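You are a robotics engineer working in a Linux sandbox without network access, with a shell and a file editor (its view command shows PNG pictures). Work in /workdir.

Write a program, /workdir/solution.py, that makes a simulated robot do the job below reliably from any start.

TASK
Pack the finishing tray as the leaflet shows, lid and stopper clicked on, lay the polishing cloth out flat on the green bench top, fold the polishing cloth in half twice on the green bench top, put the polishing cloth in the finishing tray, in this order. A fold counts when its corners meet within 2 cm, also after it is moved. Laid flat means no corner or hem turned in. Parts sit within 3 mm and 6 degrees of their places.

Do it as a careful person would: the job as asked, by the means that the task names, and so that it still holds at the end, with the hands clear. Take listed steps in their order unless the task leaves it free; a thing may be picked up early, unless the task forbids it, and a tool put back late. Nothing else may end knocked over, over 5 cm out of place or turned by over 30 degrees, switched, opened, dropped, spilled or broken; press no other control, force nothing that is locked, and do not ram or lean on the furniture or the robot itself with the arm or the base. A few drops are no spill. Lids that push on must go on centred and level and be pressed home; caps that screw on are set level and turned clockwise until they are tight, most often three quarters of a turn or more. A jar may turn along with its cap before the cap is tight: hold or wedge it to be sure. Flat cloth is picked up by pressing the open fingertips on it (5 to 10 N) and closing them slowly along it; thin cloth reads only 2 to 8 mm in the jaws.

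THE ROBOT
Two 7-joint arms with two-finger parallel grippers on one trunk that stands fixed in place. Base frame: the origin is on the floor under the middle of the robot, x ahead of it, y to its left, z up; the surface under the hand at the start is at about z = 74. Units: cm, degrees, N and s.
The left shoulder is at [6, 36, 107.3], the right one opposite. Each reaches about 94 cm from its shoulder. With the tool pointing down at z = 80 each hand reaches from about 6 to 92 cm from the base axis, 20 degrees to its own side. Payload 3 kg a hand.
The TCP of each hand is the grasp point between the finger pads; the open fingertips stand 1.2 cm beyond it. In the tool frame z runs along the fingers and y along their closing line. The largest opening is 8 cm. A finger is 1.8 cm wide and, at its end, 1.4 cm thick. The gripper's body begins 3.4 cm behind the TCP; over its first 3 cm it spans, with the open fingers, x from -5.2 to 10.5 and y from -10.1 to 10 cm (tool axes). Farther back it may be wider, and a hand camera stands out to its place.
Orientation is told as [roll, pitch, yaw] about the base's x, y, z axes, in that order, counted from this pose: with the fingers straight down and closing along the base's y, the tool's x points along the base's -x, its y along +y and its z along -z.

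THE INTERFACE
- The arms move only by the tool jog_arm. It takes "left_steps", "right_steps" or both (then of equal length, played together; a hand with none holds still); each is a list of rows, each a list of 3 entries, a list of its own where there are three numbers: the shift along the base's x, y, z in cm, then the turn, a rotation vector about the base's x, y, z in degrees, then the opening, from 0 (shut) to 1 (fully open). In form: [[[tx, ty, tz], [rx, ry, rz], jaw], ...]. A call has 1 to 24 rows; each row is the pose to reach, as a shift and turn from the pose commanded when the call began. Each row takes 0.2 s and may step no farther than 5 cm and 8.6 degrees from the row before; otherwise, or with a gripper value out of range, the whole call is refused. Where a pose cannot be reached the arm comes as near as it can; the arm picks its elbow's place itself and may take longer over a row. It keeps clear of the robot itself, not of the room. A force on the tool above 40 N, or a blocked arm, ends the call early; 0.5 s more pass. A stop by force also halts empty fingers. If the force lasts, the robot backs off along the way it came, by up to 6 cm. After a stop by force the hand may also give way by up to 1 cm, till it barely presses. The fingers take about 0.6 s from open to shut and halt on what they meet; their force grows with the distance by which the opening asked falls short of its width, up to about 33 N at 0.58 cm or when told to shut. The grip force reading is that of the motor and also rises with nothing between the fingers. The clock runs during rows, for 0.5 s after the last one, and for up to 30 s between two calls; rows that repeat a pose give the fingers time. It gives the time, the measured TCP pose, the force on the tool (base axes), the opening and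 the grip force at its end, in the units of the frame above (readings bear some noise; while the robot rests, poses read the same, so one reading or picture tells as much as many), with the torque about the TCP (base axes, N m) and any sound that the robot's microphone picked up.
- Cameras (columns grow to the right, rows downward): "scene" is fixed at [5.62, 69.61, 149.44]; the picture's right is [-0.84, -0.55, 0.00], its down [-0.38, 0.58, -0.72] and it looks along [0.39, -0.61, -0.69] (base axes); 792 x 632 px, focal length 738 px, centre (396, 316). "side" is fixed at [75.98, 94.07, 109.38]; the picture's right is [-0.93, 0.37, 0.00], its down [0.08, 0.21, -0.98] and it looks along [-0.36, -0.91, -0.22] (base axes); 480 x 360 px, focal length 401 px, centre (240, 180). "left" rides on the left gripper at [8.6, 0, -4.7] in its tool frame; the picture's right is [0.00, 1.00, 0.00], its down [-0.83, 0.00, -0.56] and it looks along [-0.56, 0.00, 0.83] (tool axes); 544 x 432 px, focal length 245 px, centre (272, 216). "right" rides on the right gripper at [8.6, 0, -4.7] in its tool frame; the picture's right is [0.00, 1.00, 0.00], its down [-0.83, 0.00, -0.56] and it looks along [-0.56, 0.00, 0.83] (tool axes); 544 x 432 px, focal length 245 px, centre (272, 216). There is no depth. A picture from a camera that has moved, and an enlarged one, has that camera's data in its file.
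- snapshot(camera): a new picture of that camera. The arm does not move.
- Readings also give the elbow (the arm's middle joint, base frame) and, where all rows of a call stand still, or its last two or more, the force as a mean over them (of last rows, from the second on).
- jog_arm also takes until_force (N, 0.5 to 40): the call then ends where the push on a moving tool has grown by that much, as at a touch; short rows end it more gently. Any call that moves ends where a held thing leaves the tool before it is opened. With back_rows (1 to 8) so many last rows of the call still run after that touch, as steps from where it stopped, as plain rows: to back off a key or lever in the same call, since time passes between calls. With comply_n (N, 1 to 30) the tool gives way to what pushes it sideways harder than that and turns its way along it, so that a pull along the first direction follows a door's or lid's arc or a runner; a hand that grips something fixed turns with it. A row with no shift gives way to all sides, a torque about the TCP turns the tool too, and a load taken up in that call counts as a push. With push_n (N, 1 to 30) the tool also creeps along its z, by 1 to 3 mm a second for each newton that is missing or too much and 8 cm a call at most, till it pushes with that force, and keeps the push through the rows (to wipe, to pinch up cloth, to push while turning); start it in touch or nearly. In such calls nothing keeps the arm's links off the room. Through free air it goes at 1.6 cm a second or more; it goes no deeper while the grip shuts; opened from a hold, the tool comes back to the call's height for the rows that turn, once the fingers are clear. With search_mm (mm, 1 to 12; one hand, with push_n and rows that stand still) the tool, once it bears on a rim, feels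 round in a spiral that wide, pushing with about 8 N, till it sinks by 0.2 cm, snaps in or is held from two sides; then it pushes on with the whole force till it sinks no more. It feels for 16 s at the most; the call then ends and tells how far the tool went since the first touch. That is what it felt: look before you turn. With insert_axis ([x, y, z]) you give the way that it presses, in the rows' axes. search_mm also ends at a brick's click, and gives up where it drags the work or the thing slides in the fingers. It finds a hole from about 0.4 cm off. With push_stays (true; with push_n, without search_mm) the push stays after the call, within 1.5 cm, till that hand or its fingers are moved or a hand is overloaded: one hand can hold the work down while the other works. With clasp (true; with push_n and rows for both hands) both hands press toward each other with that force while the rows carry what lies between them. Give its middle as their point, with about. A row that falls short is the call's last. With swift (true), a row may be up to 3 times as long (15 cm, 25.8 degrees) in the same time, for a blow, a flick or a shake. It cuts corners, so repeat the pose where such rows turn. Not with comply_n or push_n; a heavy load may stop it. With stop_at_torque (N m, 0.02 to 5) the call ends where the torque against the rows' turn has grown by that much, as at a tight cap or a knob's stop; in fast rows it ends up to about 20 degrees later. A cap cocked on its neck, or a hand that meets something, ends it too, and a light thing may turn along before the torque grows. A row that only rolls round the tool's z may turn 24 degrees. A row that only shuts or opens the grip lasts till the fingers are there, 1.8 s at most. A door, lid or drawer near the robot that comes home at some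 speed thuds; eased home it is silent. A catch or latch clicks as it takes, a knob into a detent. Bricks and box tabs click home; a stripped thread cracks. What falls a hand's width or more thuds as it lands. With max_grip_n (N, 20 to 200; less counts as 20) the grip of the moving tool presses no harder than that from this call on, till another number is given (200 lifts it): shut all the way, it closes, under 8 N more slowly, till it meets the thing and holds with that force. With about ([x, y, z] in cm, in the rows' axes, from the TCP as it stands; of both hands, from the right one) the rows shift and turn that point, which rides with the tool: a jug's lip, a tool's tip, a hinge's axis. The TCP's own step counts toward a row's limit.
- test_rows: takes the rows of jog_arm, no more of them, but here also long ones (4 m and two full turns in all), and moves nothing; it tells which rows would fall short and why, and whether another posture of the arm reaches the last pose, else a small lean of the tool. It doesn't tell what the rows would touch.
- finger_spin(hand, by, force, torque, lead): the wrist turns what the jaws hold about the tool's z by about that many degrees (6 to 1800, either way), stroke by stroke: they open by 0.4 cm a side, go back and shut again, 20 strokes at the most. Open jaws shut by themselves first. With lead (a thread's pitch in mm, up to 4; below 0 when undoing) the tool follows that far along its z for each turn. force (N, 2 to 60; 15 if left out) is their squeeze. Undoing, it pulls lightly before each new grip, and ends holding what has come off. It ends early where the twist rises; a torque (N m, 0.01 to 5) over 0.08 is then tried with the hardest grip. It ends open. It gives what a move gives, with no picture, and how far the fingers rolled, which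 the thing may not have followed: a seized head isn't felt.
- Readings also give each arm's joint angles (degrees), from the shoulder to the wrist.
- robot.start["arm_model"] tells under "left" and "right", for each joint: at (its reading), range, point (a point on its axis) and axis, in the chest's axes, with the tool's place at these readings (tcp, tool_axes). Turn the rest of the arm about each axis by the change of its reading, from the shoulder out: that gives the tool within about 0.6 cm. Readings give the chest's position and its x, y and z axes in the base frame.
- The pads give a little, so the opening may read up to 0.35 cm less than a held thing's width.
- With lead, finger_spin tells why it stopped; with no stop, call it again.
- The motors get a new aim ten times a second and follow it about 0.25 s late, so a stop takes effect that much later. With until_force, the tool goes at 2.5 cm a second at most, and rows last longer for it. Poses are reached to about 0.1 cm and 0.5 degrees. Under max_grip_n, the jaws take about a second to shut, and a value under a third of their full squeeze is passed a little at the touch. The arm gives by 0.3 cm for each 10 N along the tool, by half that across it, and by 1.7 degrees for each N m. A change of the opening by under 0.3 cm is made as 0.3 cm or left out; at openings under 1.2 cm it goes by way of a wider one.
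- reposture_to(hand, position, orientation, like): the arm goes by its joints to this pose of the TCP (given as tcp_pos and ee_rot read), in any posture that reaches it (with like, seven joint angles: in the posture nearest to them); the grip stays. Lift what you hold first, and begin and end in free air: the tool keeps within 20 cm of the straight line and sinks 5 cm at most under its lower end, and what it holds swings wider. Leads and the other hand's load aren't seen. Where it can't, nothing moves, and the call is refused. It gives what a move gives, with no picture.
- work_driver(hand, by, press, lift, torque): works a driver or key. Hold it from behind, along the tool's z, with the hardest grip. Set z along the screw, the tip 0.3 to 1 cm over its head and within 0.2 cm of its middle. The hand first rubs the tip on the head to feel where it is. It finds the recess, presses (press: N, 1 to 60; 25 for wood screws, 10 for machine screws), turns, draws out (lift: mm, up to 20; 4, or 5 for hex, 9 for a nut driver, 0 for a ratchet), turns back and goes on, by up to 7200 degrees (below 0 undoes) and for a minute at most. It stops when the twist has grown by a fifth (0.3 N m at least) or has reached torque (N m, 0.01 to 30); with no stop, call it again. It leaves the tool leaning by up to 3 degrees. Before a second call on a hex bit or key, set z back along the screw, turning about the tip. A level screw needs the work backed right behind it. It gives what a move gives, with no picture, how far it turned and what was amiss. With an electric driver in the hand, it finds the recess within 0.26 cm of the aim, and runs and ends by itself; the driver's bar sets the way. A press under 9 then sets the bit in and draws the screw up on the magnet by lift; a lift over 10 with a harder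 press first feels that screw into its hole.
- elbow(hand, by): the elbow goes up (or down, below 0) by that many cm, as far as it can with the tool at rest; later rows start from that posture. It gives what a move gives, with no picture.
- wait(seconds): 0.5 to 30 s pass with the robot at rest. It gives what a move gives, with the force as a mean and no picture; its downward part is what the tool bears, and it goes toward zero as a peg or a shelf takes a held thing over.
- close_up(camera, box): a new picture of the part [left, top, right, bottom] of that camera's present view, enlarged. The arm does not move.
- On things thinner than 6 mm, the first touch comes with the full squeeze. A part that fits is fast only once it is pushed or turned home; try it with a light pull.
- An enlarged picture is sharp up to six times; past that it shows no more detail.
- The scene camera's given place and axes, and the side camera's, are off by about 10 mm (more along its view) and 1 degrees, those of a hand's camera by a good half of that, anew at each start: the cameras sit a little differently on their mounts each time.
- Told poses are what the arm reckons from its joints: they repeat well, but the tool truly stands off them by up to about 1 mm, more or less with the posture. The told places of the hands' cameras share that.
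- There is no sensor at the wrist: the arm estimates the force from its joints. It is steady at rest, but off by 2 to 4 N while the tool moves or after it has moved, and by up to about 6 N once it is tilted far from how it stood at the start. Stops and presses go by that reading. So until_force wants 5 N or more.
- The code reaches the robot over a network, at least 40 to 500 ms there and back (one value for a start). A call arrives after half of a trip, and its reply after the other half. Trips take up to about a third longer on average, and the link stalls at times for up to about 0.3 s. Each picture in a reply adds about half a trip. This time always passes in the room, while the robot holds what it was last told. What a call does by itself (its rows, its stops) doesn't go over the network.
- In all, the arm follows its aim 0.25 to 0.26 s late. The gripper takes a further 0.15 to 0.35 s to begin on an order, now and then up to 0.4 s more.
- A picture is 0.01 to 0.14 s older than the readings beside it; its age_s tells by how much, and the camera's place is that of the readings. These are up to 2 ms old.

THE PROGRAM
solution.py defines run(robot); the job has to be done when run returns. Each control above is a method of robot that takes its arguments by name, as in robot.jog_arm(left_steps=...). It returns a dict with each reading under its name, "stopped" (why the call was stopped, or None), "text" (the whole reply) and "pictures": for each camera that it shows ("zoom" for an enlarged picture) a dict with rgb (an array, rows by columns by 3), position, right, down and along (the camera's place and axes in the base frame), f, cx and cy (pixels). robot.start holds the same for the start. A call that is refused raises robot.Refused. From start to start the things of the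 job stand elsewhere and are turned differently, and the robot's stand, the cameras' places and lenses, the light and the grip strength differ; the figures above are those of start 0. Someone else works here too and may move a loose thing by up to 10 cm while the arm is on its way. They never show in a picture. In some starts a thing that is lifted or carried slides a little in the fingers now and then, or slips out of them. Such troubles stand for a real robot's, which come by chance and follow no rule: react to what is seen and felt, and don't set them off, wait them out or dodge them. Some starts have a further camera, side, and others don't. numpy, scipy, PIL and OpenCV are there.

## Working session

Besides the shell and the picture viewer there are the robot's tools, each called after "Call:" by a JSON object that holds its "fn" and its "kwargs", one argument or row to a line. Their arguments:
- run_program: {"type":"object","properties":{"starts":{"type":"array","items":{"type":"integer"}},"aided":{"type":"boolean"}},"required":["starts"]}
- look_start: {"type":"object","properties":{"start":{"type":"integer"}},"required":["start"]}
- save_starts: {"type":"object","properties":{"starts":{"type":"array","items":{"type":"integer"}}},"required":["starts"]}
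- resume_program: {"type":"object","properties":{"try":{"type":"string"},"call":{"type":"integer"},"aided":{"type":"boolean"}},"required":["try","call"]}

Start 0 reads:
time_s: 0.0
left_tcp_pos: [45.99, 27.28, 108.39]
left_ee_rot: [0.0, 0.0, 0.0]
left_wrist_force: [0.0, 0.0, 0.0]
left_torque: [0.0, 0.0, 0.0]
left_grip_width: 8.0
left_grasp_force: 0.1
left_joint angles: [5.0, -24.9, 6.7, 142.2, 3.2, 62.7, 9.6]
left_elbow: [0.01, 35.51, 139.4]
right_tcp_pos: [57.79, -15.99, 108.41]
right_ee_rot: [0.0, 0.1, 0.0]
right_wrist_force: [0.0, 0.0, 0.0]
right_torque: [0.0, 0.0, 0.0]
right_grip_width: 8.0
right_grasp_force: 0.2
right_joint angles: [16.9, 0.8, 4.2, 115.6, -0.1, 63.7, 21.2]
right_elbow: [14.1, -32.88, 138.79]
chest position: [0.02, -0.02, 107.32]
chest axes: [[1.0, -0.0002, 0.0], [0.0002, 1.0, 0.0], [0.0, 0.0, 1.0]]
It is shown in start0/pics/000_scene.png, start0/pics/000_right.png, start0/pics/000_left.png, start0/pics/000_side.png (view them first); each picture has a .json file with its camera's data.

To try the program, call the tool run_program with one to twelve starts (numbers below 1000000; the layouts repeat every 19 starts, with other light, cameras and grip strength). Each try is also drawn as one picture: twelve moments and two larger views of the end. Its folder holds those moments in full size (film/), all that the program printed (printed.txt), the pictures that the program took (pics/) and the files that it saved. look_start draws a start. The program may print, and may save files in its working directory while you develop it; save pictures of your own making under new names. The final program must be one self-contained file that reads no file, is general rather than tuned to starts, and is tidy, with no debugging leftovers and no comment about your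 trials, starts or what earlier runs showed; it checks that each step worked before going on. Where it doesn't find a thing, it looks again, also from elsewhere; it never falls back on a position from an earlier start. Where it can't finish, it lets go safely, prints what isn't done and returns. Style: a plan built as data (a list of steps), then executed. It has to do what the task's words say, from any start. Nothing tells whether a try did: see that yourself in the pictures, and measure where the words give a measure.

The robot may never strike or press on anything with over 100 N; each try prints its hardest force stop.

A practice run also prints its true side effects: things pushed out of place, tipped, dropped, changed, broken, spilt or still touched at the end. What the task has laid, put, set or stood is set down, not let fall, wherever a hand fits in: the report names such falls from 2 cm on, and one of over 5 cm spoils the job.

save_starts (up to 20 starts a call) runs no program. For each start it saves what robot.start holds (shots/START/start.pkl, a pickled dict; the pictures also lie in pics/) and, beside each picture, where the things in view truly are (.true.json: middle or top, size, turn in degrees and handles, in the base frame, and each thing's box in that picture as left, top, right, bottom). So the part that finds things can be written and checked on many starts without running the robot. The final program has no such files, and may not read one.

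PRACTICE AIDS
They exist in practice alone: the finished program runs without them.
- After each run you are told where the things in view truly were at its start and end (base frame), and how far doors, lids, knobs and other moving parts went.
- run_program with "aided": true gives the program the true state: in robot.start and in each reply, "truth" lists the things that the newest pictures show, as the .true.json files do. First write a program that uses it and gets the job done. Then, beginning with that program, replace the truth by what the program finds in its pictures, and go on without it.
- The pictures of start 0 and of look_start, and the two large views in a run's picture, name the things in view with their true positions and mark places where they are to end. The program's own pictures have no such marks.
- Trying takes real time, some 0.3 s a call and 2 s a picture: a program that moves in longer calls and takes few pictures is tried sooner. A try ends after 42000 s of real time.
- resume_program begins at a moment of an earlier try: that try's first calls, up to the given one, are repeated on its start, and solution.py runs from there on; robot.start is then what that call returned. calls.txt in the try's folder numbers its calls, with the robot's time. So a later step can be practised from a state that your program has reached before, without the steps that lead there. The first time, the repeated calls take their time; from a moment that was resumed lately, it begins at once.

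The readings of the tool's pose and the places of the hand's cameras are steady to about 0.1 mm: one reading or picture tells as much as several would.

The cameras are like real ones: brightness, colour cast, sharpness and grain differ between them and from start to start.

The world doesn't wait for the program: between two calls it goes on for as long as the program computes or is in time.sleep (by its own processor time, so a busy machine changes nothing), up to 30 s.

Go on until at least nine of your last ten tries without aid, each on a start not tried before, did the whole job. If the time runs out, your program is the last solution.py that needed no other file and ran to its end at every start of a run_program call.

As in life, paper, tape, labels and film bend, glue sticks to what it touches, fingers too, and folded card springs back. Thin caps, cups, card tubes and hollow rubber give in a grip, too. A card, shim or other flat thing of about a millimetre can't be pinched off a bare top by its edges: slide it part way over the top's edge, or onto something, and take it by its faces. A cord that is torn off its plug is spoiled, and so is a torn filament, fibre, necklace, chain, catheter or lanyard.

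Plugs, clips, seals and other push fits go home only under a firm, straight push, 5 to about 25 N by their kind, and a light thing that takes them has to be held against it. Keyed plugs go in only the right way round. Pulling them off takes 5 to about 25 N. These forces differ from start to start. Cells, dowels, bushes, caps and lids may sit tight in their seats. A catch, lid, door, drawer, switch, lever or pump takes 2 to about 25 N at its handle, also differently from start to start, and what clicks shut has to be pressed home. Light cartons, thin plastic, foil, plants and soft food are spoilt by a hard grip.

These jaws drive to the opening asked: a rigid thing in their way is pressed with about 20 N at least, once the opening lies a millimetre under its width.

```bash
cd /workdir; ls -laR . | head -50; cat start0/pics/*.json
```

```text
.:
total 16
drwxr-xr-x  4 agent agent 4096 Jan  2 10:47 .
drwxr-xr-x 22 root  root  4096 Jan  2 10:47 ..
drwxr-xr-x  2 agent agent 4096 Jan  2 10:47 pics
drwxr-xr-x  3 agent agent 4096 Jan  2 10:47 start0

./pics:
total 8
drwxr-xr-x 2 agent agent 4096 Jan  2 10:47 .
drwxr-xr-x 4 agent agent 4096 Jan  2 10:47 ..

./start0:
total 12
drwxr-xr-x 3 agent agent 4096 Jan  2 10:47 .
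drwxr-xr-x 4 agent agent 4096 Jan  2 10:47 ..
drwxr-xr-x 2 agent agent 4096 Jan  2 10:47 pics

./start0/pics:
total 1492
drwxr-xr-x 2 agent agent   4096 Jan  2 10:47 .
drwxr-xr-x 3 agent agent   4096 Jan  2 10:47 ..
-rw-r--r-- 1 agent agent    195 Jan  1  1970 000_left.json
-rw-r--r-- 1 agent agent 280837 Jan  1  1970 000_left.png
-rw-r--r-- 1 agent agent    193 Jan  1  1970 000_right.json
-rw-r--r-- 1 agent agent 260837 Jan  1  1970 000_right.png
-rw-r--r-- 1 agent agent    193 Jan  1  1970 000_scene.json
-rw-r--r-- 1 agent agent 662206 Jan  1  1970 000_scene.png
-rw-r--r-- 1 agent agent    196 Jan  1  1970 000_side.json
-rw-r--r-- 1 agent agent 292825 Jan  1  1970 000_side.png
{"position": [37.47, 27.33, 113.02], "right": [0.0004, 1.0, -0.0002], "down": [0.8266, -0.0003, 0.5628], "along": [0.5628, -0.0003, -0.8266], "f": 244.7, "cx": 272.0, "cy": 216.0, "age_s": 0.038}{"position": [49.2, -15.9, 113.11], "right": [0.001, 1.0, -0.0005], "down": [0.8272, -0.0005, 0.5619], "along": [0.5619, -0.0009, -0.8272], "f": 244.7, "cx": 272.0, "cy": 216.0, "age_s": 0.041}{"position": [5.62, 69.61, 149.44], "right": [-0.838, -0.5457, 0.0], "down": [-0.377, 0.579, -0.7229], "along": [0.3945, -0.6058, -0.6909], "f": 737.8, "cx": 396.0, "cy": 316.0, "age_s": 0.123}{"position": [75.98, 94.07, 109.38], "right": [-0.9281, 0.3724, 0.0], "down": [0.0824, 0.2054, -0.9752], "along": [-0.3632, -0.9051, -0.2213], "f": 401.1, "cx": 240.0, "cy": 180.0, "age_s": 0.118}
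```

View /workdir/start0/pics/000_scene.png

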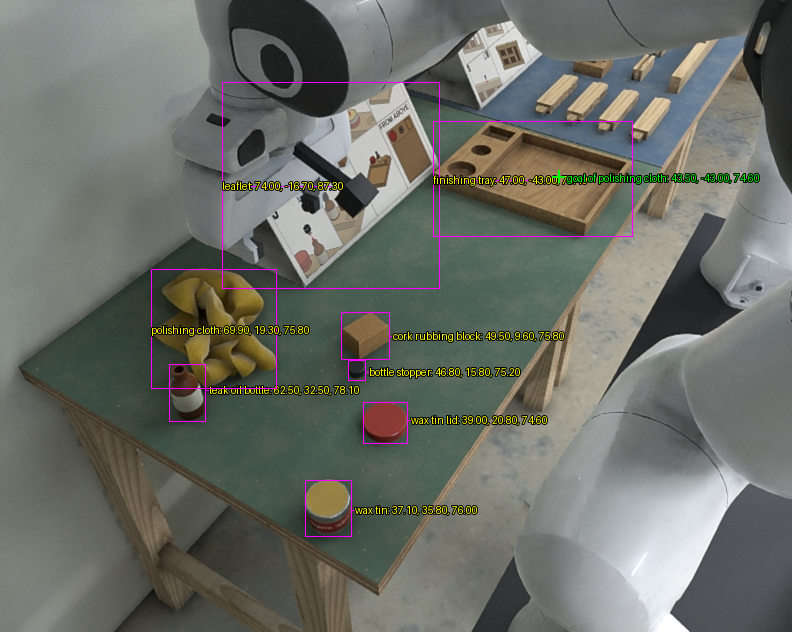

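View /workdir/start0/pics/000_right.png

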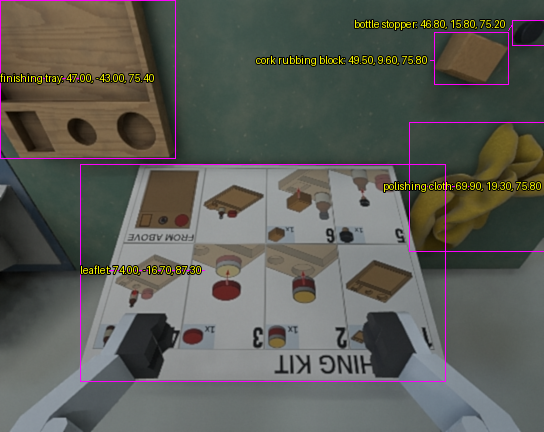

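View /workdir/start0/pics/000_left.png

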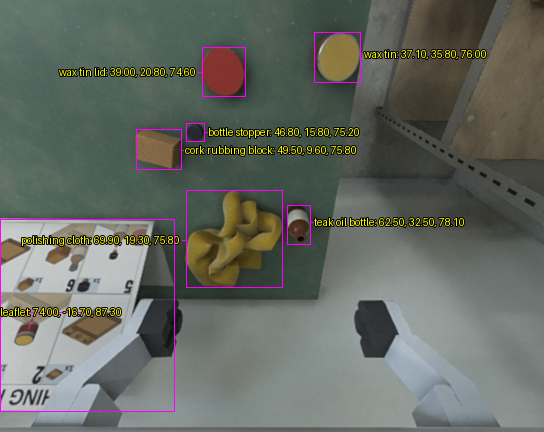

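View /workdir/start0/pics/000_side.png

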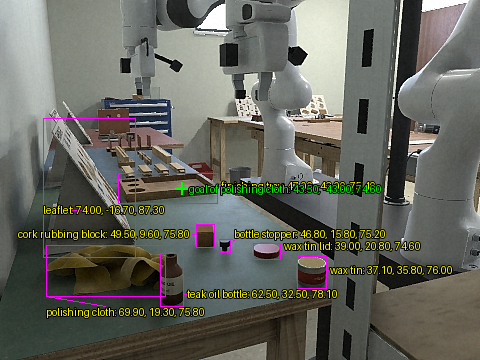

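Call:
{"fn": "save_starts", "kwargs": {
  "starts": [0,1,2,3,4,5,6,7,8,9,10,11,12,13,14,15,16,17,18]
}}

```text
shots/0: start.pkl, pics/000_scene.true.json, pics/000_right.true.json, pics/000_left.true.json, pics/000_side.true.json
shots/1: start.pkl, pics/000_scene.true.json, pics/000_right.true.json, pics/000_left.true.json, pics/000_side.true.json
shots/2: start.pkl, pics/000_scene.true.json, pics/000_right.true.json, pics/000_left.true.json, pics/000_side.true.json
shots/3: start.pkl, pics/000_scene.true.json, pics/000_right.true.json, pics/000_left.true.json, pics/000_side.true.json
shots/4: start.pkl, pics/000_scene.true.json, pics/000_right.true.json, pics/000_left.true.json, pics/000_side.true.json
shots/5: start.pkl, pics/000_scene.true.json, pics/000_right.true.json, pics/000_left.true.json, pics/000_side.true.json
shots/6: start.pkl, pics/000_scene.true.json, pics/000_right.true.json, pics/000_left.true.json, pics/000_side.true.json
shots/7: start.pkl, pics/000_scene.true.json, pics/000_right.true.json, pics/000_left.true.json, pics/000_side.true.json
shots/8: start.pkl, pics/000_scene.true.json, pics/000_right.true.json, pics/000_left.true.json, pics/000_side.true.json
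shots/9: start.pkl, pics/000_scene.true.json, pics/000_right.true.json, pics/000_left.true.json, pics/000_side.true.json
shots/10: start.pkl, pics/000_scene.true.json, pics/000_right.true.json, pics/000_left.true.json, pics/000_side.true.json
shots/11: start.pkl, pics/000_scene.true.json, pics/000_right.true.json, pics/000_left.true.json, pics/000_side.true.json
shots/12: start.pkl, pics/000_scene.true.json, pics/000_right.true.json, pics/000_left.true.json, pics/000_side.true.json
shots/13: start.pkl, pics/000_scene.true.json, pics/000_right.true.json, pics/000_left.true.json, pics/000_side.true.json
shots/14: start.pkl, pics/000_scene.true.json, pics/000_right.true.json, pics/000_left.true.json, pics/000_side.true.json
shots/15: start.pkl, pics/000_scene.true.json, pics/000_right.true.json, pics/000_left.true.json, pics/000_side.true.json
shots/16: start.pkl, pics/000_scene.true.json, pics/000_right.true.json, pics/000_left.true.json, pics/000_side.true.json
shots/17: start.pkl, pics/000_scene.true.json, pics/000_right.true.json, pics/000_left.true.json, pics/000_side.true.json
shots/18: start.pkl, pics/000_scene.true.json, pics/000_right.true.json, pics/000_left.true.json, pics/000_side.true.json
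```

```bash
cd /workdir; nproc; free -g; python3 -V; python3 -c "import cv2,scipy,numpy,PIL;print(cv2.__version__,scipy.__version__,numpy.__version__,PIL.__version__)"; pip list 2>/dev/null | head -50
```

```text
2
               total        used        free      shared  buff/cache   available
Mem:               3           0           3           0           0           3
Swap:              0           0           0
Python 3.13.15
4.12.0 1.16.1 2.3.5 12.3.0
```

```bash
cd /workdir; ls -R shots/0 shots/1; cat shots/0/pics/000_scene.true.json; python3 -c "
import pickle
s=pickle.load(open('shots/0/start.pkl','rb'))
for k,v in s.items():
    if k=='pictures':
        for c,p in v.items(): print(c,{a:(b if a!='rgb' else b.shape) for a,b in p.items()})
    else: print(k,':',v)
"
```

```text
shots/0:
pics
start.pkl

shots/0/pics:
000_left.json
000_left.png
000_left.true.json
000_right.json
000_right.png
000_right.true.json
000_scene.json
000_scene.png
000_scene.true.json
000_side.json
000_side.png
000_side.true.json

shots/1:
pics
start.pkl

shots/1/pics:
000_left.json
000_left.png
000_left.true.json
000_right.json
000_right.png
000_right.true.json
000_scene.json
000_scene.png
000_scene.true.json
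000_side.json
000_side.png
000_side.true.json
{"time_s": 0.0, "things": [{"name": "wax tin", "centre": [37.1, 35.8, 76.0], "size": [5.2, 5.2, 4.0], "yaw": -122.0, "tilt": 0, "foot_top_z": [74.0, 78.0], "box": [305, 480, 351, 536]}, {"name": "teak oil bottle", "centre": [62.5, 32.5, 78.1], "size": [3.7, 3.7, 8.2], "yaw": 125.0, "tilt": 0, "foot_top_z": [74.0, 82.2], "box": [169, 364, 205, 421]}, {"name": "cork rubbing block", "centre": [49.5, 9.6, 75.8], "size": [4.0, 5.6, 3.6], "yaw": -16.0, "tilt": 0, "foot_top_z": [74.0, 77.6], "box": [341, 312, 389, 359]}, {"name": "wax tin lid", "centre": [39.0, 20.8, 74.6], "size": [5.8, 5.8, 1.3], "yaw": 173.0, "tilt": 0, "foot_top_z": [74.0, 75.3], "box": [363, 402, 407, 443]}, {"name": "bottle stopper", "centre": [46.8, 15.8, 75.2], "size": [2.4, 2.4, 2.4], "yaw": 102.0, "tilt": 0, "foot_top_z": [74.0, 76.4], "box": [348, 360, 365, 380]}, {"name": "polishing cloth", "centre": [69.9, 19.3, 75.8], "corners": [[81.7, 17.9, 76.4], [63.4, 29.5, 77.0], [57.7, 20.6, 74.1], [81.2, 11.0, 74.1]], "top_z": 80.2, "own_corners": [[64.9, 27.5, 74.2], [57.7, 20.6, 74.1], [79.7, 15.6, 74.1], [72.0, 25.3, 74.1]], "lies_open": 0.27, "box": [151, 269, 276, 388]}, {"name": "green bench top", "top": [58.5, -10.0, 74.0], "size": [97.6, 60.0], "yaw": -90.0}, {"name": "finishing tray", "top": [43.5, -43.0, 74.6], "size": [21.4, 21.4], "yaw": -90.0}, {"name": "leaflet", "centre": [74.0, -16.7, 87.3], "size": [42.0, 19.3, 26.5], "yaw": -91.0, "tilt": 0, "foot_top_z": [74.0, 100.5], "box": [222, 82, 439, 288]}, {"name": "finishing tray", "centre": [47.0, -43.0, 75.4], "size": [23.0, 30.0, 2.8], "yaw": -90.0, "tilt": 0, "foot_top_z": [74.0, 76.8], "box": [433, 121, 632, 236]}]}stopped : None
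text : time_s: 0.0
left_tcp_pos: [45.99, 27.28, 108.39]
left_ee_rot: [0.0, 0.0, 0.0]
left_wrist_force: [0.0, 0.0, 0.0]
left_torque: [0.0, 0.0, 0.0]
left_grip_width: 8.0
left_grasp_force: 0.1
left_joint angles: [5.0, -24.9, 6.7, 142.2, 3.2, 62.7, 9.6]
left_elbow: [0.01, 35.51, 139.4]
right_tcp_pos: [57.79, -15.99, 108.41]
right_ee_rot: [0.0, 0.1, 0.0]
right_wrist_force: [0.0, 0.0, 0.0]
right_torque: [0.0, 0.0, 0.0]
right_grip_width: 8.0
right_grasp_force: 0.2
right_joint angles: [16.9, 0.8, 4.2, 115.6, -0.1, 63.7, 21.2]
right_elbow: [14.1, -32.88, 138.79]
chest position: [0.02, -0.02, 107.32]
chest axes: [[1.0, -0.0002, 0.0], [0.0002, 1.0, 0.0], [0.0, 0.0, 1.0]]
time_s : 0.0
left_tcp_pos : [45.99, 27.28, 108.39]
left_ee_rot : [0.0, 0.0, 0.0]
left_wrist_force : [0.0, 0.0, 0.0]
left_torque : [0.0, 0.0, 0.0]
left_grip_width : 8.0
left_grasp_force : 0.1
left_joint angles : [5.0, -24.9, 6.7, 142.2, 3.2, 62.7, 9.6]
left_elbow : [0.01, 35.51, 139.4]
right_tcp_pos : [57.79, -15.99, 108.41]
right_ee_rot : [0.0, 0.1, 0.0]
right_wrist_force : [0.0, 0.0, 0.0]
right_torque : [0.0, 0.0, 0.0]
right_grip_width : 8.0
right_grasp_force : 0.2
right_joint angles : [16.9, 0.8, 4.2, 115.6, -0.1, 63.7, 21.2]
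right_elbow : [14.1, -32.88, 138.79]
chest position : [0.02, -0.02, 107.32]
chest axes : [[1.0, -0.0002, 0.0], [0.0002, 1.0, 0.0], [0.0, 0.0, 1.0]]
scene {'position': array([  5.62,  69.61, 149.44]), 'right': array([-0.838 , -0.5457,  0.    ]), 'down': array([-0.377 ,  0.579 , -0.7229]), 'along': array([ 0.3945, -0.6058, -0.6909]), 'f': 737.8, 'cx': 396.0, 'cy': 316.0, 'age_s': 0.123, 'rgb': (632, 792, 3)}
right {'position': array([ 49.2 , -15.9 , 113.11]), 'right': array([ 1.e-03,  1.e+00, -5.e-04]), 'down': array([ 8.272e-01, -5.000e-04,  5.619e-01]), 'along': array([ 0.5619, -0.0009, -0.8272]), 'f': 244.7, 'cx': 272.0, 'cy': 216.0, 'age_s': 0.041, 'rgb': (432, 544, 3)}
left {'position': array([ 37.47,  27.33, 113.02]), 'right': array([ 4.e-04,  1.e+00, -2.e-04]), 'down': array([ 8.266e-01, -3.000e-04,  5.628e-01]), 'along': array([ 5.628e-01, -3.000e-04, -8.266e-01]), 'f': 244.7, 'cx': 272.0, 'cy': 216.0, 'age_s': 0.038, 'rgb': (432, 544, 3)}
side {'position': array([ 75.98,  94.07, 109.38]), 'right': array([-0.9281,  0.3724,  0.    ]), 'down': array([ 0.0824,  0.2054, -0.9752]), 'along': array([-0.3632, -0.9051, -0.2213]), 'f': 401.1, 'cx': 240.0, 'cy': 180.0, 'age_s': 0.118, 'rgb': (360, 480, 3)}
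arm_model : {'left': {'at': [4.95, -24.94, 6.75, 142.18, 3.19, 62.67, 9.63], 'range': [[-164.0, 164.0], [-99.0, 99.0], [-164.0, 164.0], [6.0, 174.0], [-164.0, 164.0], [-33.0, 179.0], [-209.0, 119.0]], 'point': [[6.0, 36.0, 0.0], [6.0, 36.0, 0.0], [-7.28, 37.15, 28.65], [0.04, 35.54, 32.11], [37.32, 28.77, 21.78], [37.32, 28.77, 21.78], [46.0, 27.3, 11.08]], 'axis': [[0.0, 0.0, -1.0], [0.0864, 0.9963, 0.0], [0.4202, -0.0364, -0.9067], [0.1919, 0.9802, 0.0495], [-0.8757, 0.1482, 0.4595], [0.1669, 0.986, 0.0002], [0.0004, -0.0002, 1.0]], 'slides': [False, False, False, False, False, False, False], 'tcp': [45.99, 27.3, 1.08], 'tool_axes': [[-1.0, -0.0004, 0.0004], [-0.0004, 1.0, 0.0002], [-0.0004, 0.0002, -1.0]]}, 'right': {'at': [16.93, 0.81, 4.23, 115.56, -0.06, 63.72, 21.19], 'range': [[-164.0, 164.0], [-99.0, 99.0], [-164.0, 164.0], [6.0, 174.0], [-164.0, 164.0], [-33.0, 179.0], [-209.0, 119.0]], 'point': [[6.0, -36.0, 0.0], [6.0, -36.0, 0.0], [6.43, -35.87, 31.6], [14.12, -32.89, 31.48], [49.62, -19.14, 21.82], [49.62, -19.14, 21.82], [57.81, -15.97, 11.11]], 'axis': [[0.0, 0.0, 1.0], [-0.2911, 0.9567, 0.0], [0.0135, 0.0041, 0.9999], [-0.3609, 0.9326, 0.001], [0.8354, 0.3238, -0.4441], [-0.3614, 0.9324, 0.0001], [-0.0014, -0.0004, -1.0]], 'slides': [False, False, False, False, False, False, False], 'tcp': [57.8, -15.97, 1.11], 'tool_axes': [[-1.0, 0.0001, 0.0014], [0.0001, 1.0, -0.0004], [-0.0014, -0.0004, -1.0]]}}
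```

```bash
cd /workdir; mkdir -p v; python3 -c "
import pickle,cv2,numpy as np
for part,rng in enumerate([range(0,6),range(6,12),range(12,19)]):
    ims=[]
    for i in rng:
        s=pickle.load(open(f'shots/{i}/start.pkl','rb'))
        im=s['pictures']['scene']['rgb'][:,:,::-1].copy()
        im=cv2.resize(im,(660,527))
        cv2.putText(im,str(i),(10,40),0,1.3,(0,0,255),3)
        ims.append(im)
    while len(ims)%3: ims.append(ims[0]*0)
    cv2.imwrite(f'v/scenes{part}.png',np.vstack([np.hstack(ims[k:k+3]) for k in range(0,len(ims),3)]))
"
```

```text
(no output)
```

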